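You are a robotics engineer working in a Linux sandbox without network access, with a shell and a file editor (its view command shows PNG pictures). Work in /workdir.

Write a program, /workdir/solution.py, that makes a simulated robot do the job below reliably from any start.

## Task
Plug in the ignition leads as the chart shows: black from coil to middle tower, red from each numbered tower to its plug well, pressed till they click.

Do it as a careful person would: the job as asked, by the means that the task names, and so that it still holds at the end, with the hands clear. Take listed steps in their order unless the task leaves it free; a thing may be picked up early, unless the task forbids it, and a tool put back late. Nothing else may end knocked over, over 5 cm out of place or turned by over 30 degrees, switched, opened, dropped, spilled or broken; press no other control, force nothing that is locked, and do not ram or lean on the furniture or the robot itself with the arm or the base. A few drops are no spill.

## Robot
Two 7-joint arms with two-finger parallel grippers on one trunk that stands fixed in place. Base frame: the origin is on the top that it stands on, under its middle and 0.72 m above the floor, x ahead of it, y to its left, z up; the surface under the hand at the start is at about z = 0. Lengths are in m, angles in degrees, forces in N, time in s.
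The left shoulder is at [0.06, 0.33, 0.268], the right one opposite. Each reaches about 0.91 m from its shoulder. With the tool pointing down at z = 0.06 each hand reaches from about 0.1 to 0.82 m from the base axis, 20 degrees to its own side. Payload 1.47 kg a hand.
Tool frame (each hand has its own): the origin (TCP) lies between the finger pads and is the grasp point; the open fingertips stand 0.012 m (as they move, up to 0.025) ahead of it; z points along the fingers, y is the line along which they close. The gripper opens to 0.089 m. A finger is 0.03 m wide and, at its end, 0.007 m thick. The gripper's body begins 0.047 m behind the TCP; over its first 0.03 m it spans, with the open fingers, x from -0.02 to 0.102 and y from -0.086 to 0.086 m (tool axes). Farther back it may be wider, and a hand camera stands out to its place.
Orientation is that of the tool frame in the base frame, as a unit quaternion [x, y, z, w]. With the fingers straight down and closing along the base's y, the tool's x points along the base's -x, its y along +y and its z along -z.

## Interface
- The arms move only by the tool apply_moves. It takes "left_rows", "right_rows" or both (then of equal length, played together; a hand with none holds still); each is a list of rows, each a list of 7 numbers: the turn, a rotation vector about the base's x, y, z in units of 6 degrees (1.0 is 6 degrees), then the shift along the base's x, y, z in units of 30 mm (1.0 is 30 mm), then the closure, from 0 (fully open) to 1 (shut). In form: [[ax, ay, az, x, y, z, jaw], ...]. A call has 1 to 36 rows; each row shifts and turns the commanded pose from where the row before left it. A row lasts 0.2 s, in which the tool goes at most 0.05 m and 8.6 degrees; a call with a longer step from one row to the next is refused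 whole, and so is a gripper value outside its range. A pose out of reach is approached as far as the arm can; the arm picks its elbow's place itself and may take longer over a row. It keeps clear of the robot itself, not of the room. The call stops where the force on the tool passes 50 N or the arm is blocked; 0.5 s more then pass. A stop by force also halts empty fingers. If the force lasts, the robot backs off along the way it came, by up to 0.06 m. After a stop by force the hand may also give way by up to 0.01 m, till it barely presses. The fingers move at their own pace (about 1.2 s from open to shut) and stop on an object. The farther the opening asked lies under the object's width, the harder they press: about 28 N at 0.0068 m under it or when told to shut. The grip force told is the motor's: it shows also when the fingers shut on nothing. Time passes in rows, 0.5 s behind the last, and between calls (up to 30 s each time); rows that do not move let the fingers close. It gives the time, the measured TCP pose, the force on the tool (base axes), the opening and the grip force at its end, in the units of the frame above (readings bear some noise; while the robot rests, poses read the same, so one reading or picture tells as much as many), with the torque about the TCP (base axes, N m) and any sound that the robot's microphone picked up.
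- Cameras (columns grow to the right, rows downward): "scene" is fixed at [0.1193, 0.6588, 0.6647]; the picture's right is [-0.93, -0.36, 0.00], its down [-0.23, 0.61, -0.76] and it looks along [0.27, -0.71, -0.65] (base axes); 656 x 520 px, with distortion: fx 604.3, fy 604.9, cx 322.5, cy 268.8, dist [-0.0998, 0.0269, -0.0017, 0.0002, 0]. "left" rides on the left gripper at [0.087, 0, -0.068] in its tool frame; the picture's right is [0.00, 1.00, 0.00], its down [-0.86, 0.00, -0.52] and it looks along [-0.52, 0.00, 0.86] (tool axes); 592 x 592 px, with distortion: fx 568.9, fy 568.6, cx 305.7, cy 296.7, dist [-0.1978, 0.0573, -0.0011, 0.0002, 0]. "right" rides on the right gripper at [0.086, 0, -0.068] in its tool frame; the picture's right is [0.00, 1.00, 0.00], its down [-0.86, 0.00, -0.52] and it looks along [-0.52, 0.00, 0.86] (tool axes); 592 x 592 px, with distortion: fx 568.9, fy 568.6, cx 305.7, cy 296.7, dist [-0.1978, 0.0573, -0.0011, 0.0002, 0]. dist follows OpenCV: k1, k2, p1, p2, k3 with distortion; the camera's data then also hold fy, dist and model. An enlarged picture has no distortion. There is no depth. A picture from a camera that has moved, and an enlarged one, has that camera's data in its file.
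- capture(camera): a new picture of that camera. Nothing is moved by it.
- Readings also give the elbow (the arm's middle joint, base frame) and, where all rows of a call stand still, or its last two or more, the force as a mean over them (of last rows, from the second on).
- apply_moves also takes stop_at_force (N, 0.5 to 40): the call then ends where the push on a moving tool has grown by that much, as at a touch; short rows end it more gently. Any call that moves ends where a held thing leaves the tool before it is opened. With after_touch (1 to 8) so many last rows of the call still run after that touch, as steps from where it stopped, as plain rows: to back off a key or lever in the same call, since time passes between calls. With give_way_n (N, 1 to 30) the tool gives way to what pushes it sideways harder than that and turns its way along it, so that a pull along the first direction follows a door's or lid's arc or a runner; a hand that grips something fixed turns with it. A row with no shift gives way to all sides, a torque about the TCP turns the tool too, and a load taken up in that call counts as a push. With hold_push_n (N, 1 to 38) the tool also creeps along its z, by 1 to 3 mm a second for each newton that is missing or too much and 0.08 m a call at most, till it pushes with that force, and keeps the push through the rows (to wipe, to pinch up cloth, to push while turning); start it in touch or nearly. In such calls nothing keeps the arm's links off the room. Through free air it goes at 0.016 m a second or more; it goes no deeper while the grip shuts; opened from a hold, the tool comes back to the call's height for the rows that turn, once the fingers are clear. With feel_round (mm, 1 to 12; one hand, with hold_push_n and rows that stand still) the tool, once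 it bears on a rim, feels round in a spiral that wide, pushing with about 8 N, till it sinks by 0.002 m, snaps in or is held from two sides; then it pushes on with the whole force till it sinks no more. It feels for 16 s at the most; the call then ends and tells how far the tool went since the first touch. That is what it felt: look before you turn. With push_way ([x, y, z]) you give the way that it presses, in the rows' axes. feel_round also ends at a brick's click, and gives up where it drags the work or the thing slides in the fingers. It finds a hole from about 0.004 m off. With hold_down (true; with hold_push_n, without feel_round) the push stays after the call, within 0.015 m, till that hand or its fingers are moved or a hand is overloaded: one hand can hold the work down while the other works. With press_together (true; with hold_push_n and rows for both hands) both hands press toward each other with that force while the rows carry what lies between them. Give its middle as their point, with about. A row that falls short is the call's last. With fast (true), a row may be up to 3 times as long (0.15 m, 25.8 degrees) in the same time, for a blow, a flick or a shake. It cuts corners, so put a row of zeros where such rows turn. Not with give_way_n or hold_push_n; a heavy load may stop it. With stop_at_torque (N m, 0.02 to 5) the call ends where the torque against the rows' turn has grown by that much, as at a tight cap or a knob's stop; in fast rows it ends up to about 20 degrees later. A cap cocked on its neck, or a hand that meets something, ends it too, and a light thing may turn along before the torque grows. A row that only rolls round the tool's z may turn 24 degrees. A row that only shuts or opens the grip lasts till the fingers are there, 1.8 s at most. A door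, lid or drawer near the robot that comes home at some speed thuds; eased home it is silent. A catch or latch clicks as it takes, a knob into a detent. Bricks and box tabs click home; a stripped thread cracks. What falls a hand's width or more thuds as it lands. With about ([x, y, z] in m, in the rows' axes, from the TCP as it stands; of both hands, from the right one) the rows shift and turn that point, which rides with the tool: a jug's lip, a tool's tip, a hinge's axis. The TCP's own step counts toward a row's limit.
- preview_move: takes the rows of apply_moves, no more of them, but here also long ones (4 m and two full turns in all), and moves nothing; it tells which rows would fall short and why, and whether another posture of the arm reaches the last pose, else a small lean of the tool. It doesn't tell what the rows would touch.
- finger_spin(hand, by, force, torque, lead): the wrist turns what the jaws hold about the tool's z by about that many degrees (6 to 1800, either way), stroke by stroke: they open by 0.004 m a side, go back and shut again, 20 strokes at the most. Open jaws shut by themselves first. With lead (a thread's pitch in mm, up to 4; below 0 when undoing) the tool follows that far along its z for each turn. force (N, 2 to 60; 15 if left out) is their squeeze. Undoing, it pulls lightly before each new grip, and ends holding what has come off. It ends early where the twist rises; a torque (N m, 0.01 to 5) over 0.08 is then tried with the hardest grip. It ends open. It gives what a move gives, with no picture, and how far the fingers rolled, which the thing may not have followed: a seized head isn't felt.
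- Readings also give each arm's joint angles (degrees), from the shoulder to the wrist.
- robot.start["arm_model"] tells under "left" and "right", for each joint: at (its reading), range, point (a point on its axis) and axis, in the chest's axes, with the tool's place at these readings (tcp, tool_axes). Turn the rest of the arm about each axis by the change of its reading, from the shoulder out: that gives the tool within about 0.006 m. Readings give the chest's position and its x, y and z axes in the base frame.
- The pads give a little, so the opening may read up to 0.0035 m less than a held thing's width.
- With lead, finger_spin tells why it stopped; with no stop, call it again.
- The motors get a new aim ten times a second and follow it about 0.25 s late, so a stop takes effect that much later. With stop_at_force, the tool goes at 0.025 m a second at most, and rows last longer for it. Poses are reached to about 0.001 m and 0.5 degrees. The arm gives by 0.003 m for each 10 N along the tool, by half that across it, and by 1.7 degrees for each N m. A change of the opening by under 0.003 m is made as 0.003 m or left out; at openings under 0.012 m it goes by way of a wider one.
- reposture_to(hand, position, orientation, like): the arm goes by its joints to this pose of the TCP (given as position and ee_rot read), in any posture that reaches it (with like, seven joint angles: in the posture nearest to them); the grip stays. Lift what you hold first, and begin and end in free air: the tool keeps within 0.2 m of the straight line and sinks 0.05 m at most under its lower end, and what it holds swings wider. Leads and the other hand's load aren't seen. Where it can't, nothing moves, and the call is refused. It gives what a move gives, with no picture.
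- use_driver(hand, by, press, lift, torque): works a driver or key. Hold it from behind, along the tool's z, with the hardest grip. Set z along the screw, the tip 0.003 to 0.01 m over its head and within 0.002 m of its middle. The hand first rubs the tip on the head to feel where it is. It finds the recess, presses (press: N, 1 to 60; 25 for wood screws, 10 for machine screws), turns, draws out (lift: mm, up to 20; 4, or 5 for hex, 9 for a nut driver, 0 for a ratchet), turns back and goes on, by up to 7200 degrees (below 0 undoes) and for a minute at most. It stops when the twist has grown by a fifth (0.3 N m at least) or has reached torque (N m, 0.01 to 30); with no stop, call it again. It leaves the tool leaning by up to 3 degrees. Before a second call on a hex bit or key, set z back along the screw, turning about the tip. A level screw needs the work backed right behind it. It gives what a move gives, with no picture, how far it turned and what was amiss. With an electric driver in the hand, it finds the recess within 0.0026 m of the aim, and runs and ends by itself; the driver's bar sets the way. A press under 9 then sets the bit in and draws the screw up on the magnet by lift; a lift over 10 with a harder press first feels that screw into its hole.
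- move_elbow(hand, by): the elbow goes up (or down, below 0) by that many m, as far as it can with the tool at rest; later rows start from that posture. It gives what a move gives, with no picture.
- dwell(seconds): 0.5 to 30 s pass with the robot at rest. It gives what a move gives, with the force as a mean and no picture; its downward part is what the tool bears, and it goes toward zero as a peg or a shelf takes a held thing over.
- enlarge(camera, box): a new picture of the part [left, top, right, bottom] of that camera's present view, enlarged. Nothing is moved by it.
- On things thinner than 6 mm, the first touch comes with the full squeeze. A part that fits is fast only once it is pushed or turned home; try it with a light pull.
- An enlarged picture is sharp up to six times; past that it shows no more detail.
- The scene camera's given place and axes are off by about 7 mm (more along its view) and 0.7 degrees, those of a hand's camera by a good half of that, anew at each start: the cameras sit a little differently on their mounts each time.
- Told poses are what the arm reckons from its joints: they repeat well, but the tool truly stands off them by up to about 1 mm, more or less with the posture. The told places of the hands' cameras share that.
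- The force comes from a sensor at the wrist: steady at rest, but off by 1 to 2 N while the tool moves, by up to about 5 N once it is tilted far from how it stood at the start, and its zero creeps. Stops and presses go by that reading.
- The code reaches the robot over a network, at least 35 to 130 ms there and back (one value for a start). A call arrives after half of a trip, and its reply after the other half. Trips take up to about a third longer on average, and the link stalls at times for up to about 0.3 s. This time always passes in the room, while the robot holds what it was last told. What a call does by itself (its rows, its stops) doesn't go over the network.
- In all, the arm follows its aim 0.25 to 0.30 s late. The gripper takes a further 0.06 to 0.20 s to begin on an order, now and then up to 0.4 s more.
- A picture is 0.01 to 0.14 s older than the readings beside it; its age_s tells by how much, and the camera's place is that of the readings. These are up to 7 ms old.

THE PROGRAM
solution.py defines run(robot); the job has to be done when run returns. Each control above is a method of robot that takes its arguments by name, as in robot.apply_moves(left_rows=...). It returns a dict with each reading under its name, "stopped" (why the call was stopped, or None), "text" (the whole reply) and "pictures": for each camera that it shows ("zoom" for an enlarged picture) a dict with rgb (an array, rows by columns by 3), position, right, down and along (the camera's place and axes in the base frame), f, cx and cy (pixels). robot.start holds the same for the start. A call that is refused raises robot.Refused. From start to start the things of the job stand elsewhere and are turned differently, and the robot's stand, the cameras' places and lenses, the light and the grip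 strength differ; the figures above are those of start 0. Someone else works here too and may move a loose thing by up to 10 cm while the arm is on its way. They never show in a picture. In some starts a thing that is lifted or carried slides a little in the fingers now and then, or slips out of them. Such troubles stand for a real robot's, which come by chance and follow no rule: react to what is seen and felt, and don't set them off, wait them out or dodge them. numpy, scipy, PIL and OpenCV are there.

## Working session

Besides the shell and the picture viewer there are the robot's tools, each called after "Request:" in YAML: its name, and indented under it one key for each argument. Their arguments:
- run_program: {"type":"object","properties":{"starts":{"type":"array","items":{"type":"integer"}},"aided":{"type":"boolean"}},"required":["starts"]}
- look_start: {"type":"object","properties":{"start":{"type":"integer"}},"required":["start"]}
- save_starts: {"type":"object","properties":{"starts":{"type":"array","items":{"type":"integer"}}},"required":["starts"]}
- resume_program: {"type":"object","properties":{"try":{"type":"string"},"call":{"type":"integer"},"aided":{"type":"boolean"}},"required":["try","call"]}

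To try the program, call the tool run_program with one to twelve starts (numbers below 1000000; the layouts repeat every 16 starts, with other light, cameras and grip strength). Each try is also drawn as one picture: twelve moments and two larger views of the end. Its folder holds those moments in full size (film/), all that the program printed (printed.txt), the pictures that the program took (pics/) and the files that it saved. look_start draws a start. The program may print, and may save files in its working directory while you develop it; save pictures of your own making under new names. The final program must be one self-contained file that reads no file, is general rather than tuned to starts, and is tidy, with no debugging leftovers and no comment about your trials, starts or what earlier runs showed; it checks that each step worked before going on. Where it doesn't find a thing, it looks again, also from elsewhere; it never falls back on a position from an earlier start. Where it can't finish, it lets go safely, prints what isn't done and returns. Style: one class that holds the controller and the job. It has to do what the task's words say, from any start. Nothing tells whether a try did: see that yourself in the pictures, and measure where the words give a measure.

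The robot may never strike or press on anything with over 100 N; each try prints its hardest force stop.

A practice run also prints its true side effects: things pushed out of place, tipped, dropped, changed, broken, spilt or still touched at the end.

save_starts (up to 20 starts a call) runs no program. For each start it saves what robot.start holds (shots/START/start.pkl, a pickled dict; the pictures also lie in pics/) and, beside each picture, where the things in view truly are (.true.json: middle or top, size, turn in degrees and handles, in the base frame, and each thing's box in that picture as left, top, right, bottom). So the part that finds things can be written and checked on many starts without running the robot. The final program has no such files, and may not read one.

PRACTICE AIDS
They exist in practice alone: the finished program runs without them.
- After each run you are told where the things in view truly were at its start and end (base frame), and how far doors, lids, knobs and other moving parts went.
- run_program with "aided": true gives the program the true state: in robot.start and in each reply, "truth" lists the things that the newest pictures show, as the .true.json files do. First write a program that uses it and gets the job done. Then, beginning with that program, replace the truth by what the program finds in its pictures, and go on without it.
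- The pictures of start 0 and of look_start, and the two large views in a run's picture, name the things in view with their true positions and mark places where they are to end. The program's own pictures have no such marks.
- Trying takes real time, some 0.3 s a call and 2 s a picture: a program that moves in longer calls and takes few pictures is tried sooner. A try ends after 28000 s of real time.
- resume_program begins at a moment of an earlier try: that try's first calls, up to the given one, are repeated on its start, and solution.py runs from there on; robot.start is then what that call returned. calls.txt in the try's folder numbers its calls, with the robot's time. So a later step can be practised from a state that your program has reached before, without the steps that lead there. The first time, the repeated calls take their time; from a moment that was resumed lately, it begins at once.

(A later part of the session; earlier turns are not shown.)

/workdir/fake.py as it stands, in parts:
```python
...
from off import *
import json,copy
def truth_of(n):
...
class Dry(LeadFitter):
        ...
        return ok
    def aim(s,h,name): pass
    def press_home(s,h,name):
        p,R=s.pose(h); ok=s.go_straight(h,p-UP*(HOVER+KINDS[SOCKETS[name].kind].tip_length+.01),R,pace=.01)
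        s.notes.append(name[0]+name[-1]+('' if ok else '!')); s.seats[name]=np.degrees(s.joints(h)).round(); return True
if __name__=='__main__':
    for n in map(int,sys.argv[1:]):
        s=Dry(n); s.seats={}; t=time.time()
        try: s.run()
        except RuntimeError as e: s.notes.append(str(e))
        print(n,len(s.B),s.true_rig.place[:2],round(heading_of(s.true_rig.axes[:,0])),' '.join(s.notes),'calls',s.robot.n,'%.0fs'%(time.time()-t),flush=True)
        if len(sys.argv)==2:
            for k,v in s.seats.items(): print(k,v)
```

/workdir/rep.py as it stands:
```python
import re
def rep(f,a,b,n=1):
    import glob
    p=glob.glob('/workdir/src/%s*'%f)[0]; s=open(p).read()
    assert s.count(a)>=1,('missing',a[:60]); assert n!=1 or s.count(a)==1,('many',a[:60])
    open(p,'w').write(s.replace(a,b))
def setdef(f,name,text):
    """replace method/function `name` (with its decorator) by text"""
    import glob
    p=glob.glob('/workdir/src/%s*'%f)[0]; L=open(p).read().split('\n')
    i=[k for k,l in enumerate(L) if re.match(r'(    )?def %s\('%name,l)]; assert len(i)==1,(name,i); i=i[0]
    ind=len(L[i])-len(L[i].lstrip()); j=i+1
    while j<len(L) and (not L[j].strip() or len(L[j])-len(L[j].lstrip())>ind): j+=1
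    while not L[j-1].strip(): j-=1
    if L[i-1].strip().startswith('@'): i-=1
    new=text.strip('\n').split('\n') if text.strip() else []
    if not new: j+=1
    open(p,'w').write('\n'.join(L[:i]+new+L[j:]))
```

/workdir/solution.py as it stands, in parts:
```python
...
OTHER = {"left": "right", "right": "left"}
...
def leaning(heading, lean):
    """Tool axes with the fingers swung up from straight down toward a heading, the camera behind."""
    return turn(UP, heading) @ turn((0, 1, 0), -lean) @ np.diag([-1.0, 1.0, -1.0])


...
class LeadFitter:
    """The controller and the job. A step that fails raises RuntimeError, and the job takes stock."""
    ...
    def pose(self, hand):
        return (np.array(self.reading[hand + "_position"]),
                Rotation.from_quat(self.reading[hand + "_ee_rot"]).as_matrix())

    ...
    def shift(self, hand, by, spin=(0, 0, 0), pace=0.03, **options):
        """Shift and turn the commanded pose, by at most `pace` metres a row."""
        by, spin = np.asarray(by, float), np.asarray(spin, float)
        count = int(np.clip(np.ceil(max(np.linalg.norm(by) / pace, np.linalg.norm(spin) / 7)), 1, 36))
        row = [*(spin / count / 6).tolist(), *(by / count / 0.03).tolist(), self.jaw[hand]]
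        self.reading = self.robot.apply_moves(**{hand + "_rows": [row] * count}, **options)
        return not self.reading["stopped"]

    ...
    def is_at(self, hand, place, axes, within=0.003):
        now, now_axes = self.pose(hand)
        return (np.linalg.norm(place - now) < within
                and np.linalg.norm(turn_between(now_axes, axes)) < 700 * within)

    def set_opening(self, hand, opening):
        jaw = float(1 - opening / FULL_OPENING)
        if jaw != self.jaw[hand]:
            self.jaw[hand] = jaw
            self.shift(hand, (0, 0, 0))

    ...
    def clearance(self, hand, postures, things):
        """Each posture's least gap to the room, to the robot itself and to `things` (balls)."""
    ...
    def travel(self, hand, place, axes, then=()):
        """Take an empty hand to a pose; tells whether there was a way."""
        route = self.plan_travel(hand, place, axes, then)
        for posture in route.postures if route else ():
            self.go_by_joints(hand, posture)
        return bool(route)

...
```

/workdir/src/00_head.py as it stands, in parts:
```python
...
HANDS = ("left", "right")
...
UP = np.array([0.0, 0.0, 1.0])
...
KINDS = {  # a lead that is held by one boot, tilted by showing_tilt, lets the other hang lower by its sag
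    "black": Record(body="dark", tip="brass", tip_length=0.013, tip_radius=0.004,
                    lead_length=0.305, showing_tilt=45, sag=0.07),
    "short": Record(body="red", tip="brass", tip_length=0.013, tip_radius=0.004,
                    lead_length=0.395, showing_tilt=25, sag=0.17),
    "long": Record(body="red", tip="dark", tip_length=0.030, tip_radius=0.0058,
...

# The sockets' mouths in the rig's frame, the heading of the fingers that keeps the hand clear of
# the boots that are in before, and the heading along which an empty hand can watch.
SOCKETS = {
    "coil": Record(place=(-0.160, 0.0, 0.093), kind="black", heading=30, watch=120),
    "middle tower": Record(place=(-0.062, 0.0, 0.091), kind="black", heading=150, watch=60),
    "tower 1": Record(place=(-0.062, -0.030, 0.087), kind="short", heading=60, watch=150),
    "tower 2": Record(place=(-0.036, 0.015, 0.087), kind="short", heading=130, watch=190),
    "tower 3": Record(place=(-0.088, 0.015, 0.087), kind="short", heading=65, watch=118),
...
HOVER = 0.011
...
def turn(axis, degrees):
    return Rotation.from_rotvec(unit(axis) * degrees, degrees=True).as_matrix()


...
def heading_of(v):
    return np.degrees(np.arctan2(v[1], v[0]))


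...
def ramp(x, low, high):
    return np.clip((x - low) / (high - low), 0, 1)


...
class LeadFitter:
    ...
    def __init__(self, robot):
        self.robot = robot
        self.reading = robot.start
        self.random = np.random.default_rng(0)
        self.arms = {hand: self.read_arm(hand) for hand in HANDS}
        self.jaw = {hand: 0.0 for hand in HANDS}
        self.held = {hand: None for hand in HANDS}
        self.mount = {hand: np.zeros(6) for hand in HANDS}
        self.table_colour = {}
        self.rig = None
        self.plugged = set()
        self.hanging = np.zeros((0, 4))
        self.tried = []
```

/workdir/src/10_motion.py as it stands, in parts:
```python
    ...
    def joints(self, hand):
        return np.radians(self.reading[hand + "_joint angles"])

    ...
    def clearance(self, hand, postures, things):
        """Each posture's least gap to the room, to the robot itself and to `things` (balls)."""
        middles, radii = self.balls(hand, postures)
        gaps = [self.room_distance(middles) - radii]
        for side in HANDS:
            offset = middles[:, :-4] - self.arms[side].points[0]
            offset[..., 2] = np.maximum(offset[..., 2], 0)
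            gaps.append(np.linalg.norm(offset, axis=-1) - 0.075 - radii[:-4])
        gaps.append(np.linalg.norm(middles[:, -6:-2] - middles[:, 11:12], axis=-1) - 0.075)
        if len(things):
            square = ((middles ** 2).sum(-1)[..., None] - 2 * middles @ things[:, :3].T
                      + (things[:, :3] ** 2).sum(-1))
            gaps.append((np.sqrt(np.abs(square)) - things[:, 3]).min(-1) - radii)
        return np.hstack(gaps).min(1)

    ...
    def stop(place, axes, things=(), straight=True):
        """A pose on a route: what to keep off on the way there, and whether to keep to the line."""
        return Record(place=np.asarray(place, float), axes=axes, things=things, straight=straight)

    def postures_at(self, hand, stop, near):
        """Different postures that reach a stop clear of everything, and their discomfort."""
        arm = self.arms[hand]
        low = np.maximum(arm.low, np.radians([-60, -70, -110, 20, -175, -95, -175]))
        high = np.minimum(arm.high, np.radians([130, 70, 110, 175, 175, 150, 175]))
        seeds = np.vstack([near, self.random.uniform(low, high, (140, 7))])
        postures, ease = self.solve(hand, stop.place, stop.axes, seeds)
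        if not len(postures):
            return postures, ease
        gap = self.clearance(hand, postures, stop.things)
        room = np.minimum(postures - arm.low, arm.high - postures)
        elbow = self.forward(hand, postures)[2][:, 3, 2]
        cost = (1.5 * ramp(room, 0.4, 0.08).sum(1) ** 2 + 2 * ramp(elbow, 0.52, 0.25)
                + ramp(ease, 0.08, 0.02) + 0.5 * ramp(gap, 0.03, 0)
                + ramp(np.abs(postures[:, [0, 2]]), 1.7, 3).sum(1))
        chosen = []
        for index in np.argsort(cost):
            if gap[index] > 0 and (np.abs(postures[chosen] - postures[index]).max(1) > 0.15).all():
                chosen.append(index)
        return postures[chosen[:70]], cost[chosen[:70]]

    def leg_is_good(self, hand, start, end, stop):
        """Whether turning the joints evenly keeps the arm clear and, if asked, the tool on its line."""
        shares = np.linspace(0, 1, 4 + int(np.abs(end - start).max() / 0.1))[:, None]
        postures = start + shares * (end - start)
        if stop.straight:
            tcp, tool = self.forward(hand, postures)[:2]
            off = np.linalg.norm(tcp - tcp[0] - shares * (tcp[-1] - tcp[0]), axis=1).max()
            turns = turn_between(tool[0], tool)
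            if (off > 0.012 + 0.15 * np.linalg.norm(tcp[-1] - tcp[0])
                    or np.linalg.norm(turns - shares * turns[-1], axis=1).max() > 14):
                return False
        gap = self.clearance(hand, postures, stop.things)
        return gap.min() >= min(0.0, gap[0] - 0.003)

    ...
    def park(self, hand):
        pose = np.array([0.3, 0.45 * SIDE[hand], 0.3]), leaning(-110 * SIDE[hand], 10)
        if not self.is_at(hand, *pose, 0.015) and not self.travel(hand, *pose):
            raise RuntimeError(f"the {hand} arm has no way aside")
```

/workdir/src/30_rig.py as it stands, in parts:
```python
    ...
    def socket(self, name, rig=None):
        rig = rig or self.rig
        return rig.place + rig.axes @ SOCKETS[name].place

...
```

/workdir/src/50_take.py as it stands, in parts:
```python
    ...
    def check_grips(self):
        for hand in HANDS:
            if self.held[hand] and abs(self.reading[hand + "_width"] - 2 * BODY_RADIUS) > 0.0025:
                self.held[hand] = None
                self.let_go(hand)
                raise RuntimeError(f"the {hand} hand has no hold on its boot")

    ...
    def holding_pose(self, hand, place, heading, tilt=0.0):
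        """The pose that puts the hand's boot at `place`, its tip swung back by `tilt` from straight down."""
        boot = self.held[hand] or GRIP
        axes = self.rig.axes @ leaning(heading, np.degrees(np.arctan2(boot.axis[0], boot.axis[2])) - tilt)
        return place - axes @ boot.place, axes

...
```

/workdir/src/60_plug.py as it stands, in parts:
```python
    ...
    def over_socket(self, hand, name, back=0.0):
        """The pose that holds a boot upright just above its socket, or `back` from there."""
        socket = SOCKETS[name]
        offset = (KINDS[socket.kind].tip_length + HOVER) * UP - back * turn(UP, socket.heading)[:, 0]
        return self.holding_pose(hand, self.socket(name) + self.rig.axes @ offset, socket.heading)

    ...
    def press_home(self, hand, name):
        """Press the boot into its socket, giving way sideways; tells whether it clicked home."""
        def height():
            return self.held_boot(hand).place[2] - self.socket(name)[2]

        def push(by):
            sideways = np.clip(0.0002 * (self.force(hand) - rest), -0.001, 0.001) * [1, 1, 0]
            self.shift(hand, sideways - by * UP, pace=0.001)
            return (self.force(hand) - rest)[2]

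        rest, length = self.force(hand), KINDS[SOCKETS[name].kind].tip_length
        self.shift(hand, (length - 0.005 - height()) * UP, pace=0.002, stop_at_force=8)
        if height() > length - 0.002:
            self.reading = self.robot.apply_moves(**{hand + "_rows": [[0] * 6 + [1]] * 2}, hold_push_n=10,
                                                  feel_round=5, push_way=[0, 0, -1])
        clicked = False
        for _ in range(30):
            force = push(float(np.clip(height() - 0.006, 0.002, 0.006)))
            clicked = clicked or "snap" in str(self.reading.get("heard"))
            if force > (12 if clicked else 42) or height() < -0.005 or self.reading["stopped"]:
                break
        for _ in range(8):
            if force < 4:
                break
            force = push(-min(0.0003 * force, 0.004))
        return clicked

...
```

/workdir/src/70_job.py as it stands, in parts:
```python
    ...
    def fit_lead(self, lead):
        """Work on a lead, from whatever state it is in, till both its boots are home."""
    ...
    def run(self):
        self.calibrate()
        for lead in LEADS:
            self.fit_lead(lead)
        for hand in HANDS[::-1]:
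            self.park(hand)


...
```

```bash
cd /workdir && python3 - <<'E'
s=open('/workdir/fake.py').read()
s=s.replace("    def aim(s,h,name): pass\n",'''    def aim(s,h,name): pass
    verbose=False
    def plan(s,h,stops):
        r=super().plan(h,stops)
        if s.verbose:
            import inspect; who=[f.function for f in inspect.stack()[1:4]]
            def d(st):
                z=st.axes[:,2]; y=st.axes[:,1]; hd=heading_of(np.cross(y,UP)); return '%s h%.0f l%.0f'%((st.place*100).round(),hd,np.degrees(np.arctan2(z@turn(UP,hd)[:,0],-z[2])))
            if r is None:
                print('FAIL',h,who,np.degrees(s.joints(h)).round())
                for st in stops: print('    ',d(st),len(s.postures_at(h,st,s.joints(h)[None])[0]),len(s.postures_at(h,s.stop(st.place,st.axes),s.joints(h)[None])[0]))
            elif s.verbose>1: print('ok',h,who,'%.1f'%r.cost,d(stops[0]),np.degrees(r.postures[0]).round(),np.degrees(r.postures[-1]).round())
        return r
''').replace("s=Dry(n); s.seats={}","s=Dry(n); s.verbose=int(os.environ.get('V',0)); s.seats={}").replace("import json,copy","import json,copy,os")
open('/workdir/fake.py','w').write(s)
E
V=2 python3 fake.py 0 | head -90 | cut -c1-220
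```

```text
ok left ['plan_travel', 'travel', 'survey'] 1.3 [25. 17. 40.] h180 l-31 [ 63. -60.   2. 141. -26.  85.  63.] [ 63. -60.   2. 141. -26.  85.  63.]
ok right ['plan_travel', 'travel', 'survey'] 1.2 [ 25. -17.  40.] h180 l-31 [  65.  -29.    3.  120.  152.  -78. -109.] [  65.  -29.    3.  120.  152.  -78. -109.]
ok right ['plan_travel', 'travel', 'park'] 1.4 [ 30. -45.  30.] h110 l10 [ -2. -39. -22. 135.  -6.  88.  52.] [ -2. -39. -22. 135.  -6.  88.  52.]
ok left ['plan_travel', 'travel', 'look_at'] 0.7 [41.  4. 28.] h-110 l-25 [ 62.   5. -12. 104. -21.  85. 124.] [ 62.   5. -12. 104. -21.  85. 124.]
ok left ['plan_travel', 'travel', 'look_at'] 0.5 [41. 11. 20.] h-175 l-20 [ 60. -19. -22. 144. -31.  43.  64.] [ 60. -19. -22. 144. -31.  43.  64.]
ok left ['plan_travel', 'travel', 'look_at'] 0.3 [42. 19. 18.] h-65 l15 [ 45. -22. -28. 149.   2.  40. 132.] [ 45. -22. -28. 149.   2.  40. 132.]
ok left ['plan_travel', 'travel', 'park'] 0.6 [30. 45. 30.] h-110 l10 [  9. -42. -30. 135. -11.  89.  58.] [  9. -42. -30. 135. -11.  89.  58.]
ok right ['plan_travel', 'travel', 'look_at'] 1.0 [41.  8. 28.] h110 l-25 [ 45.  26.  18.  75. -26.  97. 133.] [ 45.  26.  18.  75. -26.  97. 133.]
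ok right ['plan_travel', 'travel', 'look_at'] 0.6 [40.  1. 20.] h175 l-20 [ 48.  -4.   4. 129. -23.  45.  72.] [ 48.  -4.   4. 129. -23.  45.  72.]
ok right ['plan_travel', 'travel', 'look_at'] 0.3 [39. -7. 18.] h65 l15 [ 39. -14.  -3. 145.  11.  36. 143.] [ 39. -14.  -3. 145.  11.  36. 143.]
ok left ['plan_travel', 'travel', 'survey'] 1.0 [25. 17. 40.] h180 l-31 [ 48. -61.   9. 142. -17.  80.  53.] [ 48. -61.   9. 142. -17.  80.  53.]
ok right ['plan_travel', 'travel', 'survey'] 1.1 [ 25. -17.  40.] h180 l-31 [ 61. -60.   3. 141. -25.  84.  62.] [ 61. -60.   3. 141. -25.  84.  62.]
ok right ['plan_travel', 'travel', 'park'] 0.6 [ 30. -45.  30.] h110 l10 [  4. -40. -26. 135.  -8.  88.  55.] [  4. -40. -26. 135.  -8.  88.  55.]
ok left ['plan_travel', 'approach', 'take'] 4.3 [17. 10.  8.] h-92 l-45 [115.  15. -41. 135.  -5.  77. 162.] [ 77. -36. -24. 140. -14.  74. 141.]
ok left ['carry', 'take_hanging', 'fit_lead'] 2.1 [22. 10. 17.] h-96 l-23 [ 83. -18. -18. 142. -16.  75. 157.] [ 26. -13. -30. 152.  61.  43.  59.]
ok right ['plan_travel', 'travel', 'look_at'] 0.3 [ 31. -15.  27.] h139 l15 [ 23. -28.   2. 137.  15.  78.  62.] [ 23. -28.   2. 137.  15.  78.  62.]
ok right ['plan_travel', 'approach', 'take'] 4.7 [ 19. -15.  22.] h84 l7 [ 37. -49.   1. 157.  16.  79. 130.] [ 25.  16.  35. 139.  35. -22. 146.]
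ok right ['plan_travel', 'approach', 'take'] 6.7 [ 15. -14.  23.] h60 l4 [  92.  -64.  -16.  161.  -21.   81. -153.] [ 152.  -46. -101.  130. -115.   31.  -99.]
ok right ['carry', 'carry_both', 'plug'] 3.5 [23. -7. 18.] h76 l15 [ 19. -40.  27. 158.  40.  57. 124.] [-64. -28. 119. 126. 116.  12.  87.]
ok left ['carry', 'carry_both', 'plug'] 0.9 [30. 15. 25.] h-96 l11 [ 42. -41.  -9. 150.   4.  64. 117.] [ 32. -14. -35. 152.  60.  41.  59.]
ok right ['carry', 'carry_both', 'plug'] 3.6 [28. -3. 17.] h68 l25 [  4. -36.  47. 156.  62.  43. 117.] [-65. -26. 121. 125. 116.  11.  85.]
ok left ['carry', 'carry_both', 'plug'] 0.6 [32. 19. 23.] h-93 l23 [ 31. -44. -15. 156.  12.  59. 101.] [ 27. -13. -31. 152.  61.  42.  59.]
ok right ['carry', 'carry_both', 'plug'] 2.5 [33.  2. 16.] h59 l35 [-18. -37.  72. 150.  90.  35. 107.] [-61. -30. 116. 126. 115.  14.  89.]
ok left ['carry', 'carry_both', 'plug'] 0.4 [34. 23. 21.] h-89 l34 [ 16. -38. -18. 157.  27.  60.  79.] [ 30. -14. -34. 152.  60.  42.  59.]
ok right ['carry', 'carry_both', 'plug'] 2.6 [38.  6. 14.] h50 l45 [-41. -28.  99. 138. 121.  15.  83.] [-60. -31. 114. 126. 115.  16.  90.]
ok left ['carry', 'carry_both', 'plug'] 0.2 [37. 27. 20.] h-85 l45 [ 17. -29. -34. 154.  33.  62.  64.] [ 30. -14. -34. 152.  60.  42.  59.]
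ok right ['plan_travel', 'travel', 'park'] 0.9 [ 30. -45.  30.] h110 l10 [-66. -39.  24. 134.  19.  92.  21.] [-66. -39.  24. 134.  19.  92.  21.]
ok left ['carry', 'plug', 'fit_lead'] 0.1 [42. 29. 15.] h-70 l45 [ 23. -17. -39. 154.  50.  47.  58.] [ 30. -14. -34. 152.  60.  42.  59.]
ok right ['plan_travel', 'travel', 'look_at'] 1.1 [34. 18. 20.] h20 l30 [  8.  25.  67. 113. -63.  53. -93.] [  8.  25.  67. 113. -63.  53. -93.]
FAIL left ['plan_travel', 'travel', 'survey'] [ 25. -13. -40. 154.  55.  47.  53.]
     [25. 17. 40.] h180 l-31 0 31
FAIL left ['plan_travel', 'travel', 'survey'] [ 25. -13. -40. 154.  55.  47.  53.]
     [25. 17. 43.] h180 l-31 0 32
     [25. 17. 40.] h180 l-31 0 30
FAIL left ['plan_travel', 'travel', 'survey'] [ 25. -13. -40. 154.  55.  47.  53.]
     [42. 29. 27.] h-70 l45 33 37
     [25. 17. 43.] h180 l-31 0 30
     [25. 17. 40.] h180 l-31 0 24
FAIL left ['plan_travel', 'travel', 'survey'] [ 25. -13. -40. 154.  55.  47.  53.]
     [42. 29. 27.] h-70 l45 36 45
     [33. 30. 36.] h180 l0 29 28
     [25. 17. 43.] h180 l-31 0 32
     [25. 17. 40.] h180 l-31 0 25
FAIL left ['plan_travel', 'travel', 'survey'] [ 25. -13. -40. 154.  55.  47.  53.]
     [33. 30. 36.] h180 l0 28 30
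     [25. 17. 40.] h180 l-31 0 24
ok right ['plan_travel', 'travel', 'survey'] 1.6 [ 25. -17.  40.] h180 l-31 [ 48. -61.   8. 142. -17.  80.  53.] [ 48. -61.   8. 142. -17.  80.  53.]
Trying again: no boot of the lead lies where a hand can take it.
ok left ['plan_travel', 'travel', 'survey'] 1.2 [25. 17. 40.] h180 l-31 [ 59. -60.   4. 141. -24.  84.  61.] [ 59. -60.   4. 141. -24.  84.  61.]
ok right ['plan_travel', 'travel', 'survey'] 0.5 [ 25. -17.  40.] h180 l-31 [ 48. -61.   8. 142. -17.  80.  53.] [ 48. -61.   8. 142. -17.  80.  53.]
ok right ['plan_travel', 'travel', 'park'] 0.5 [ 30. -45.  30.] h110 l10 [ 12. -43. -32. 135. -12.  89.  60.] [ 12. -43. -32. 135. -12.  89.  60.]
ok left ['plan_travel', 'approach', 'take'] 2.6 [31. 16.  8.] h-92 l-45 [ 73.  12. -20. 135. -24.  72. 156.] [ 57. -44. -17. 134.   5.  78. 123.]
ok left ['carry', 'take_hanging', 'fit_lead'] 4.6 [29. 14. 22.] h-96 l-13 [ 61. -26. -13. 141. -14.  74. 138.] [-38. -39.  69. 159. 117.  34.  81.]
ok right ['plan_travel', 'travel', 'look_at'] 0.4 [ 31. -15.  27.] h138 l15 [ 32. -29.  -5. 137.  12.  77.  66.] [ 32. -29.  -5. 137.  12.  77.  66.]
ok right ['plan_travel', 'approach', 'take'] 3.8 [ 26. -17.  21.] h88 l30 [  17.  -20.  -11.  148. -146.  -53. -102.] [  82.  -23.  -60.  155. -150.    7.  -55.]
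ok right ['plan_travel', 'approach', 'take'] 4.1 [ 22. -16.  20.] h60 l32 [ 74. -49. -11. 160. 154. -40.  19.] [ 27. -14.  13. 154. 154.   6.  28.]
ok left ['carry', 'carry_both', 'plug'] 3.9 [29. 11. 26.] h-92 l33 [ 17. -45.   7. 154.  40.  63.  93.] [-35. -35.  67. 159. 117.  30.  78.]
ok right ['carry', 'carry_both', 'plug'] 3.6 [ 30. -13.  16.] h64 l37 [  49.  -25.  -36.  157. -143.  -23.  -84.] [  83.  -22.  -61.  154. -150.    6.  -54.]
ok right ['plan_travel', 'travel', 'park'] 2.0 [ 30. -45.  30.] h110 l10 [ 53. -72. -46. 132. -35. 106.  92.] [ 53. -72. -46. 132. -35. 106.  92.]
ok left ['carry', 'plug', 'fit_lead'] 2.8 [35. 14. 15.] h-60 l45 [ -3. -40.  30. 171.  92.  40.  73.] [-30. -28.  61. 158. 119.  24.  73.]
FAIL right ['plan_travel', 'travel', 'look_at'] [ 53. -72. -46. 132. -35. 106.  92.]
     [35. 11. 19.] h18 l30 0 29
FAIL right ['plan_travel', 'travel', 'look_at'] [ 53. -72. -46. 132. -35. 106.  92.]
     [35. 11. 27.] h18 l30 0 36
     [35. 11. 19.] h18 l30 0 33
FAIL right ['plan_travel', 'travel', 'look_at'] [ 53. -72. -46. 132. -35. 106.  92.]
     [ 30. -45.  33.] h110 l10 34 25
     [35. 11. 27.] h18 l30 0 35
     [35. 11. 19.] h18 l30 0 32
FAIL right ['plan_travel', 'travel', 'look_at'] [ 53. -72. -46. 132. -35. 106.  92.]
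     [ 30. -45.  33.] h110 l10 27 30
     [ 33. -30.  36.] h180 l0 29 29
     [35. 11. 27.] h18 l30 0 26
     [35. 11. 19.] h18 l30 0 32
FAIL right ['plan_travel', 'travel', 'look_at'] [ 53. -72. -46. 132. -35. 106.  92.]
     [ 33. -30.  36.] h180 l0 25 28
     [35. 11. 19.] h18 l30 0 36
ok right ['plan_travel', 'travel', 'look_at'] 1.6 [38.  9. 21.] h38 l20 [  78.    0.  -24.  127.  -10.   34. -157.] [  78.    0.  -24.  127.  -10.   34. -157.]
FAIL left ['plan_travel', 'travel', 'survey'] [-12. -32.  45. 168. 123.  24.  66.]
     [25. 17. 40.] h180 l-31 29 26
FAIL left ['plan_travel', 'travel', 'survey'] [-12. -32.  45. 168. 123.  24.  66.]
     [25. 17. 43.] h180 l-31 31 32
     [25. 17. 40.] h180 l-31 29 34
ok left ['plan_travel', 'travel', 'survey'] 3.4 [38. 19. 27.] h-35 l45 [ -4. -59.  24. 167.  61.  38. 122.] [  67.  -29.    2.  120.  152.  -78. -108.]
ok right ['plan_travel', 'travel', 'survey'] 1.2 [ 25. -17.  40.] h180 l-31 [  71.  -29.   -0.  120.  150.  -79. -106.] [  71.  -29.   -0.  120.  150.  -79. -106.]
ok left ['plan_travel', 'travel', 'park'] 1.4 [30. 45. 30.] h-110 l10 [ -0. -39. -23. 135.  -6.  88.  53.] [ -0. -39. -23. 135.  -6.  88.  53.]
ok right ['plan_travel', 'approach', 'take'] 3.7 [ 26. -10.   8.] h88 l-45 [ 92.  18. -30. 128. -11.  77. 158.] [ 55. -49. -12. 139.   2.  73. 145.]
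FAIL right ['carry', 'take_hanging', 'fit_lead'] [ 92.  18. -30. 128. -11.  77. 158.]
     [ 26. -11.  22.] h84 l-13 22 28
     [ 27. -11.  36.] h80 l20 31 31Exception ignored on flushing sys.stdout:
BrokenPipeError: [Errno 32] Broken pipe
```

```bash
cd /workdir && cat > k2.py <<'E'
from fake import *
S=[Dry(n) for n in range(16)]
for s in S: s.rig=s.true_rig
print('x  ',*['%7.2f'%s.rig.place[0] for s in S]); print('y  ',*['%7.2f'%s.rig.place[1] for s in S]); print('yaw',*['%7.0f'%heading_of(s.rig.axes[:,0]) for s in S])
for name,h,hds in (('coil','left',(0,15,30)),('tower 3','left',(-45,55,65,75)),('tower 2','left',(130,)),('tower 1','left',(30,45,60,90,120)),('middle tower','right',(150,)),('well 3','right',(120,150,175)),('well 2','right',(105,)),('well 1','right',(105,))):
    print(name)
    for hd in hds:
        SOCKETS[name].heading=hd; row=[]
        for s in S:
            o=[]
            for back in (0,.05):
                p,R=s.over_socket(h,name,back); Q,c=s.postures_at(h,s.stop(p-UP*(0 if back else HOVER+KINDS[SOCKETS[name].kind].tip_length),R),s.joints(h)[None])
                o.append('%3.0f'%np.degrees(Q[:,3].min()) if len(Q) else '  -')
            row.append('/'.join(o))
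        print('%3d'%hd,*row)
E
python3 k2.py
```

```text
x      0.42    0.42    0.40    0.41    0.38    0.45    0.41    0.40    0.40    0.45    0.42    0.40    0.42    0.41    0.43    0.42
y      0.06   -0.01   -0.04    0.02   -0.15   -0.04    0.02   -0.01    0.01   -0.04    0.02    0.03    0.09    0.14   -0.02   -0.01
yaw    -100     -86     -90     -92     -95     -95     -85     -83     -97     -81     -75     -80     -84     -78    -100     -96
coil
  0 102/ 96 123/123 123/122 117/114 116/117 103/101 127/125 133/132 114/111 125/126 138/138 136/135 123/120 129/125  99/ 96 111/108
 15 114/112 135/136 134/136 128/128 127/132 116/117 138/138 144/146 126/125 136/139 149/151 146/148 134/133 139/137 113/112 123/123
 30 126/126 145/149 144/148 139/141 137/143 128/131 148/151 153/157 137/139 145/150 157/162 156/159 145/146 150/150 125/127 134/137
tower 3
-45   -/  -   -/  -   -/  -   -/  -   -/  -   -/  -   -/  -   -/  -   -/  -   -/  -   -/  -   -/  -   -/  -   -/  -   -/  -   -/  -
 55 144/150 145/153 143/152 148/155 129/138 134/143 151/158 149/156 148/155 137/146 150/157 154/161 154/161 162/  - 136/144 143/151
 65 148/155 142/150 141/148 149/156 126/134 134/143 149/156 145/152 149/157 134/141 145/151 150/156 154/162 163/  - 138/146 144/152
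 75 149/157 138/144 136/143 146/153 129/136 132/140 145/151 140/145 147/155 128/143 140/144 145/150 152/158 160/166 137/145 142/149
tower 2
130 111/110  78/ 72  75/ 70  95/ 94  94/ 88  73/ 70  90/ 85  80/ 73 104/ 98  54/ 39  79/ 71  89/ 82 103/100 113/110  87/ 87  91/ 89
tower 1
 30 138/141 145/152 144/151 145/150 132/140 132/138 150/156 151/158 145/149 140/148 153/160 155/162 151/156 158/162 132/137 140/145
 45 148/153 148/156 147/155 152/159 133/142 138/146 154/162 152/159 152/159 140/149 152/159 157/164 158/164 165/  - 140/147 147/154
 60 154/161 145/152 144/151 153/160 133/136 139/148 152/158 147/153 154/162 135/142 146/151 152/157 159/166 166/  - 144/152 149/157
 90 150/155 134/137 136/135 150/142 116/117 137/138 142/143 134/134 143/146 119/121 131/131 139/140 147/147 152/153 134/139 143/149
120 133/134 103/101 102/ 99 118/119  77/109 102/101 112/110 105/100 124/124  87/ 82 102/ 97 110/106 123/122 131/129 112/115 115/116
middle tower
150 116/126 126/134 134/142 124/133 149/155 125/134 122/131 129/137 128/138 122/129 118/126 123/131 110/121 100/111 127/136 128/137
well 3
120 151/157 153/159 161/167 156/163 166/  - 155/162 152/159 155/161 162/  - 143/149 141/148 150/157 144/152 136/144 160/166 160/167
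150 151/157 135/138 144/146 145/149 147/145 141/144 137/140 137/139 155/159 122/124 121/123 133/135 132/136 123/129 150/154 150/154
175 136/139 116/114 126/124 127/127 129/125 122/121 117/116 117/115 138/139 101/ 97  99/ 96 113/111 112/113 102/103 133/133 132/132
well 2
105 143/144 149/156 156/162 144/149   -/  - 147/154 145/152 152/159 147/150 147/155 143/152 147/154 134/141 126/134 146/151 147/152
well 1
105 132/135 142/149 148/154 135/140 165/  - 139/145 138/144 145/152 149/144 143/151 139/147 140/147 125/132 117/126 136/146 138/143
```

```bash
cd /workdir && cat > build.sh <<'E'
#!/bin/bash
# build.sh [tail.py]
cd /workdir; cat src/[0-9]*.py $1 > solution.py; python3 -m pyflakes solution.py 2>/dev/null | head; python3 -c "import ast;ast.parse(open('solution.py').read())"; wc -l solution.py
E
chmod +x build.sh; cat > e8.py <<'E'

def run(robot):
    s=LeadFitter(robot)
    for h,p,hd in (('left',(.42,.2,.12),-20),('left',(.42,.2,.12),0),('right',(.42,-.25,.09),12),('right',(.42,-.25,.09),-12)):
        s.park(OTHER[h]); R=leaning(hd,45); s.set_opening(h,.02); ok=s.travel(h,np.array(p),R)
        for k in range(14):
            a=s.pose(h)[0]; s.shift(h,(-.01,0,0))
            if not s.is_at(h,a-[.01,0,0],R): break
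        print(h,hd,s.pose(h)[0],np.degrees(s.joints(h)).round(),'model gap',s.clearance(h,s.joints(h),()),s.reading['stopped'],[l for l in s.reading['text'].split('\n') if not l.startswith(('left_','right_','chest','clock'))])
        robot.capture(camera='scene')
E
./build.sh e8.py
```

```text
988 solution.py
```

Request:
run_program:
  starts: [9]
  aided: true

```text
start 9: the program ran to its end; ended at 62 s after 56 calls; force stops 0; side effects: none; picture: runs/010_start9/film.png
truly, at the start (base frame, m): coil lead middle [0.181, -0.042, 0.005]; short lead boot middle [0.159, 0.096, 0.009], turned 19.0 degrees; short lead boot middle [0.204, -0.18, 0.009], turned -173.0 degrees; spark plug lead middle [0.378, -0.129, 0.005]; short lead boot middle [0.328, 0.049, 0.008], turned 18.0 degrees; long lead boot middle [0.418, -0.318, 0.008], turned -169.0 degrees; spark plug lead middle [0.269, 0.046, 0.005]; short lead boot middle [0.258, 0.23, 0.009], turned 5.0 degrees; long lead boot middle [0.28, -0.147, 0.009], turned -174.0 degrees; spark plug lead middle [0.344, 0.106, 0.011]; short lead boot middle [0.39, 0.283, 0.009], turned -13.0 degrees; long lead boot middle [0.253, -0.06, 0.01], turned 164.0 degrees; ignition rig middle [0.45, -0.04, 0.049], turned -81.0 degrees; ignition chart middle [0.607, 0.031, 0.133], turned -81.0 degrees; fuse box lid middle [0.399, -0.559, 0.03], turned -81.0 degrees
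truly, at the end (base frame, m): coil lead middle [0.181, -0.042, 0.005]; short lead boot middle [0.159, 0.096, 0.009], turned 19.0 degrees; short lead boot middle [0.204, -0.18, 0.009], turned -173.0 degrees; spark plug lead middle [0.378, -0.129, 0.005]; short lead boot middle [0.328, 0.049, 0.008], turned 18.0 degrees; long lead boot middle [0.418, -0.318, 0.008], turned -169.0 degrees; spark plug lead middle [0.269, 0.046, 0.005]; long lead boot middle [0.28, -0.147, 0.009], turned -174.0 degrees; spark plug lead middle [0.344, 0.106, 0.011]; short lead boot middle [0.39, 0.283, 0.009], turned -13.0 degrees; long lead boot middle [0.253, -0.06, 0.01], turned 164.0 degrees; ignition rig middle [0.45, -0.04, 0.049], turned -81.0 degrees; fuse box lid middle [0.399, -0.559, 0.03], turned -81.0 degrees; ignition chart middle [0.607, 0.031, 0.133], turned -81.0 degrees
left -20 [0.3075 0.1998 0.12  ] [  22.  -42.  -11.  178. -138.    1.  -51.] model gap [-0.02407646] None ["left hand out of reach, approached as far as the arm can: row 1 (row 1: the arm would meet the robot's body; short by 0.008 m and 0.0 degrees)", "left joints allow a turn about the tool's z of: [10.0, -20.0]"]
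left 0 [0.3258 0.2004 0.119 ] [ 27. -42.   1. 181. -91.  19. -68.] model gap [-0.01651984] None ['left hand out of reach, approached as far as the arm can: row 1 (row 1: joint 4 at its end (1 is at the shoulder); short by 0.006 m and 0.0 degrees)', "left joints allow a turn about the tool's z of: [100.0, -240.0]"]
right 12 [ 0.3402 -0.2501  0.0905] [  32.  -33.  -33.  176. -152.   14.  -45.] model gap [-0.01947397] None ["right hand out of reach, approached as far as the arm can: row 1 (row 1: the arm would meet the robot's body; short by 0.01 m and 0.0 degrees)", "right joints allow a turn about the tool's z of: [0.0, -180.0]"]
right -12 [ 0.3277 -0.2504  0.0896] [ 11. -37.  13. 181. -99.  17. -50.] model gap [-0.01603155] None ['right hand out of reach, approached as far as the arm can: row 1 (row 1: joint 4 at its end (1 is at the shoulder); short by 0.008 m and 0.0 degrees)', "right joints allow a turn about the tool's z of: [220.0, -100.0]"]
```

```bash
cd /workdir && python3 - <<'E'
import sys,re; sys.path.insert(0,'/workdir')
from rep import *
rep('10','- 0.075 - radii[:-4])','- 0.064 - radii[:-4])')
rep('10','off > 0.012 + 0.15 *','off > 0.02 + 0.2 *')
rep('10','axis=1).max() > 14)','axis=1).max() > 18)')
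p='/workdir/src/00_head.py'; s=open(p).read()
a=s.index("# The sockets' mouths"); b=s.index('LEADS =')
s=s[:a]+'''# The sockets' mouths in the rig's frame, the headings of the fingers that keep the hand clear of
# the boots that are in before, and the heading along which an empty hand can watch.
SOCKETS = {
    "coil": Record(place=(-0.160, 0.0, 0.093), kind="black", headings=(30, 10, 60), watch=120),
    "middle tower": Record(place=(-0.062, 0.0, 0.091), kind="black", headings=(150, 170, 110), watch=60),
    "tower 1": Record(place=(-0.062, -0.030, 0.087), kind="short", headings=(60, 90, 40), watch=150),
    "tower 2": Record(place=(-0.036, 0.015, 0.087), kind="short", headings=(130, 120), watch=190),
    "tower 3": Record(place=(-0.088, 0.015, 0.087), kind="short", headings=(65,), watch=118),
    "well 1": Record(place=(0.055, 0.0, 0.0605), kind="long", headings=(100, 80), watch=35),
    "well 2": Record(place=(0.105, 0.0, 0.0605), kind="long", headings=(100, 75), watch=35),
    "well 3": Record(place=(0.155, 0.0, 0.0605), kind="long", headings=(130, 155, 90), watch=35)}
'''+s[b:]
s=s.replace("        self.plugged = set()\n","        self.heading = {}\n        self.plugged = set()\n")
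open(p,'w').write(s)
setdef('60','over_socket','''
    def choose_heading(self, hand, name):
        """Of the headings that a socket allows, take the first that is easy on the arm."""
        costs = {}
        for rank, heading in enumerate(SOCKETS[name].headings):
            seat = self.stop(*self.holding_pose(hand, self.socket(name), heading))
            costs[heading] = 0.3 * rank + min(self.postures_at(hand, seat, self.joints(hand))[1], default=np.inf)
        self.heading[name] = min(costs, key=costs.get)

    def over_socket(self, hand, name, back=0.0):
        """The pose that holds a boot upright just above its socket, or `back` from there."""
        offset = (KINDS[SOCKETS[name].kind].tip_length + HOVER) * UP - back * turn(UP, self.heading[name])[:, 0]
        return self.holding_pose(hand, self.socket(name) + self.rig.axes @ offset, self.heading[name])
''')
rep('70','''        for _ in range(8):
            to_plug''','''        for hand in HANDS:
            self.choose_heading(hand, lead[hand])
        for _ in range(8):
            to_plug''')
rep('70','''            self.fit_lead(lead)
        for hand in HANDS[::-1]:
            self.park(hand)''','''            self.fit_lead(lead)
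            for hand in HANDS[::-1]:
                self.park(hand)''')
rep('10','''                + ramp(np.abs(postures[:, [0, 2]]), 1.7, 3).sum(1))''','''                + ramp(np.abs(postures[:, [0, 2]]), 1.7, 3).sum(1) + ramp(postures[:, 3], 2.6, 3.1))''')
E
(python3 fake.py 0 1 2 3 4 5 6 7 > f1.txt & python3 fake.py 8 9 10 11 12 13 14 15 >f2.txt; wait; cat f1.txt f2.txt | cut -c1-200)
```

```text
Trying again: no way for the right hand to carry its boot.
Trying again: no way for the right hand to carry its boot.
Trying again: no way for the right hand to carry its boot.
Trying again: no way for the right hand to carry its boot.
Trying again: no way for the right hand to carry its boot.
Trying again: no way for the right hand to carry its boot.
0 2 [0.42 0.06] -100 R l mr cl L r w3 t3 R l too many tries calls 122 4s
Trying again: no way for the right hand to carry its boot.
Trying again: no way for the right hand to carry its boot.
Trying again: no way for the right hand to carry its boot.
Trying again: no way for the right hand to carry its boot.
Trying again: no way for the right hand to carry its boot.
Trying again: no way for the right hand to carry its boot.
1 3 [ 0.42 -0.01] -86 R l mr cl L r w3 t3 R l too many tries calls 125 5s
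Trying again: no way for the right hand to carry its boot.
Trying again: no way for the right hand to carry its boot.
Trying again: no way for the right hand to carry its boot.
Trying again: no way for the right hand to carry its boot.
Trying again: no way for the right hand to carry its boot.
Trying again: no way for the right hand to carry its boot.
2 2 [ 0.4  -0.04] -90 R l mr cl L r w3 t3 R l too many tries calls 122 5s
Trying again: no boot of the lead lies where a hand can take it.
Trying again: no boot of the lead lies where a hand can take it.
Trying again: no boot of the lead lies where a hand can take it.
Trying again: no boot of the lead lies where a hand can take it.
Trying again: no boot of the lead lies where a hand can take it.
Trying again: no boot of the lead lies where a hand can take it.
Trying again: no boot of the lead lies where a hand can take it.
Trying again: no boot of the lead lies where a hand can take it.
3 2 [0.41 0.02] -92 L r mr cl L r w3 t3 R! L r w2 t2 L! R! L! R! L! R! L! R! L! R! L! R! L! R! L! R! too many tries calls 210 10s
Trying again: no way for the left hand to carry its boot.
Trying again: no way for the left hand to carry its boot.
Trying again: no way for the left hand to carry its boot.
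Trying again: no way for the left hand to carry its boot.
Trying again: no way for the left hand to carry its boot.
4 2 [ 0.38 -0.15] -95 R l mr cl L r w3 t3 L r w2 too many tries calls 138 5s
5 0 [ 0.45 -0.04] -95 R l mr cl L r w3 t3 L r w2 t2 R l w1 t1 calls 177 5s
Trying again: no way for the right hand to carry its boot.
Trying again: no way for the right hand to carry its boot.
Trying again: no way for the right hand to carry its boot.
Trying again: no way for the right hand to carry its boot.
Trying again: no way for the right hand to carry its boot.
Trying again: no way for the right hand to carry its boot.
6 2 [0.41 0.02] -85 L r mr cl R l w3 t3 R l too many tries calls 122 4s
Trying again: no way for the left hand to carry its boot.
Trying again: no way for the left hand to carry its boot.
Trying again: no way for the left hand to carry its boot.
Trying again: no way for the left hand to carry its boot.
Trying again: no way for the left hand to carry its boot.
Trying again: no way for the left hand to carry its boot.
7 0 [ 0.4  -0.01] -83 R l mr cl R l w3 t3 L r w2 t2 L r too many tries calls 163 7s
Trying again: no way for the right hand to carry its boot.
Trying again: no way for the right hand to carry its boot.
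Trying again: no way for the right hand to carry its boot.
Trying again: no way for the right hand to carry its boot.
Trying again: no way for the right hand to carry its boot.
Trying again: no way for the right hand to carry its boot.
8 2 [0.4  0.01] -97 R l mr cl L r w3 t3 R l too many tries calls 125 5s
Trying again: no way for the left hand to carry its boot.
Trying again: no way for the left hand to carry its boot.
Trying again: no way for the left hand to carry its boot.
Trying again: no way for the left hand to carry its boot.
Trying again: no way for the left hand to carry its boot.
9 2 [ 0.45 -0.04] -81 R l mr cl L r w3 t3 L r w2 too many tries calls 127 5s
Trying again: no way for the left hand to carry its boot.
Trying again: no way for the left hand to carry its boot.
Trying again: no way for the left hand to carry its boot.
Trying again: no way for the left hand to carry its boot.
Trying again: no way for the left hand to carry its boot.
10 2 [0.42 0.02] -75 R l mr cl L r w3 t3 R l w2 too many tries calls 127 5s
Trying again: no way for the right hand to carry its boot.
Trying again: no way for the right hand to carry its boot.
Trying again: no way for the right hand to carry its boot.
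Trying again: no way for the right hand to carry its boot.
Trying again: no way for the right hand to carry its boot.
Trying again: no way for the right hand to carry its boot.
11 2 [0.4  0.03] -80 R l mr cl L r w3 t3 L! R l too many tries calls 122 5s
Trying again: no way for the right hand to carry its boot.
Trying again: no way for the right hand to carry its boot.
Trying again: no way for the right hand to carry its boot.
Trying again: no way for the right hand to carry its boot.
Trying again: no way for the right hand to carry its boot.
Trying again: no way for the right hand to carry its boot.
12 0 [0.42 0.09] -84 R l mr cl L r w3 t3 R l w2! t2 R l too many tries calls 180 6s
Trying again: no way for the left hand to carry its boot.
Trying again: no way for the left hand to carry its boot.
Trying again: no way for the left hand to carry its boot.
Trying again: no way for the left hand to carry its boot.
Trying again: no way for the left hand to carry its boot.
Trying again: no way for the left hand to carry its boot.
13 4 [0.41 0.14] -78 R l mr cl L! L r too many tries calls 80 3s
Trying again: no way for the right hand to carry its boot.
Trying again: no way for the right hand to carry its boot.
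Trying again: no way for the right hand to carry its boot.
Trying again: no way for the right hand to carry its boot.
Trying again: no way for the right hand to carry its boot.
Trying again: no way for the right hand to carry its boot.
14 2 [ 0.43 -0.02] -100 R l mr cl L r w3 t3 R l too many tries calls 115 4s
Trying again: no way for the right hand to carry its boot.
Trying again: no way for the right hand to carry its boot.
Trying again: no way for the right hand to carry its boot.
Trying again: no way for the right hand to carry its boot.
Trying again: no way for the right hand to carry its boot.
Trying again: no way for the right hand to carry its boot.
15 2 [ 0.42 -0.01] -96 R l mr cl L r w3 t3 R l too many tries calls 117 5s
```

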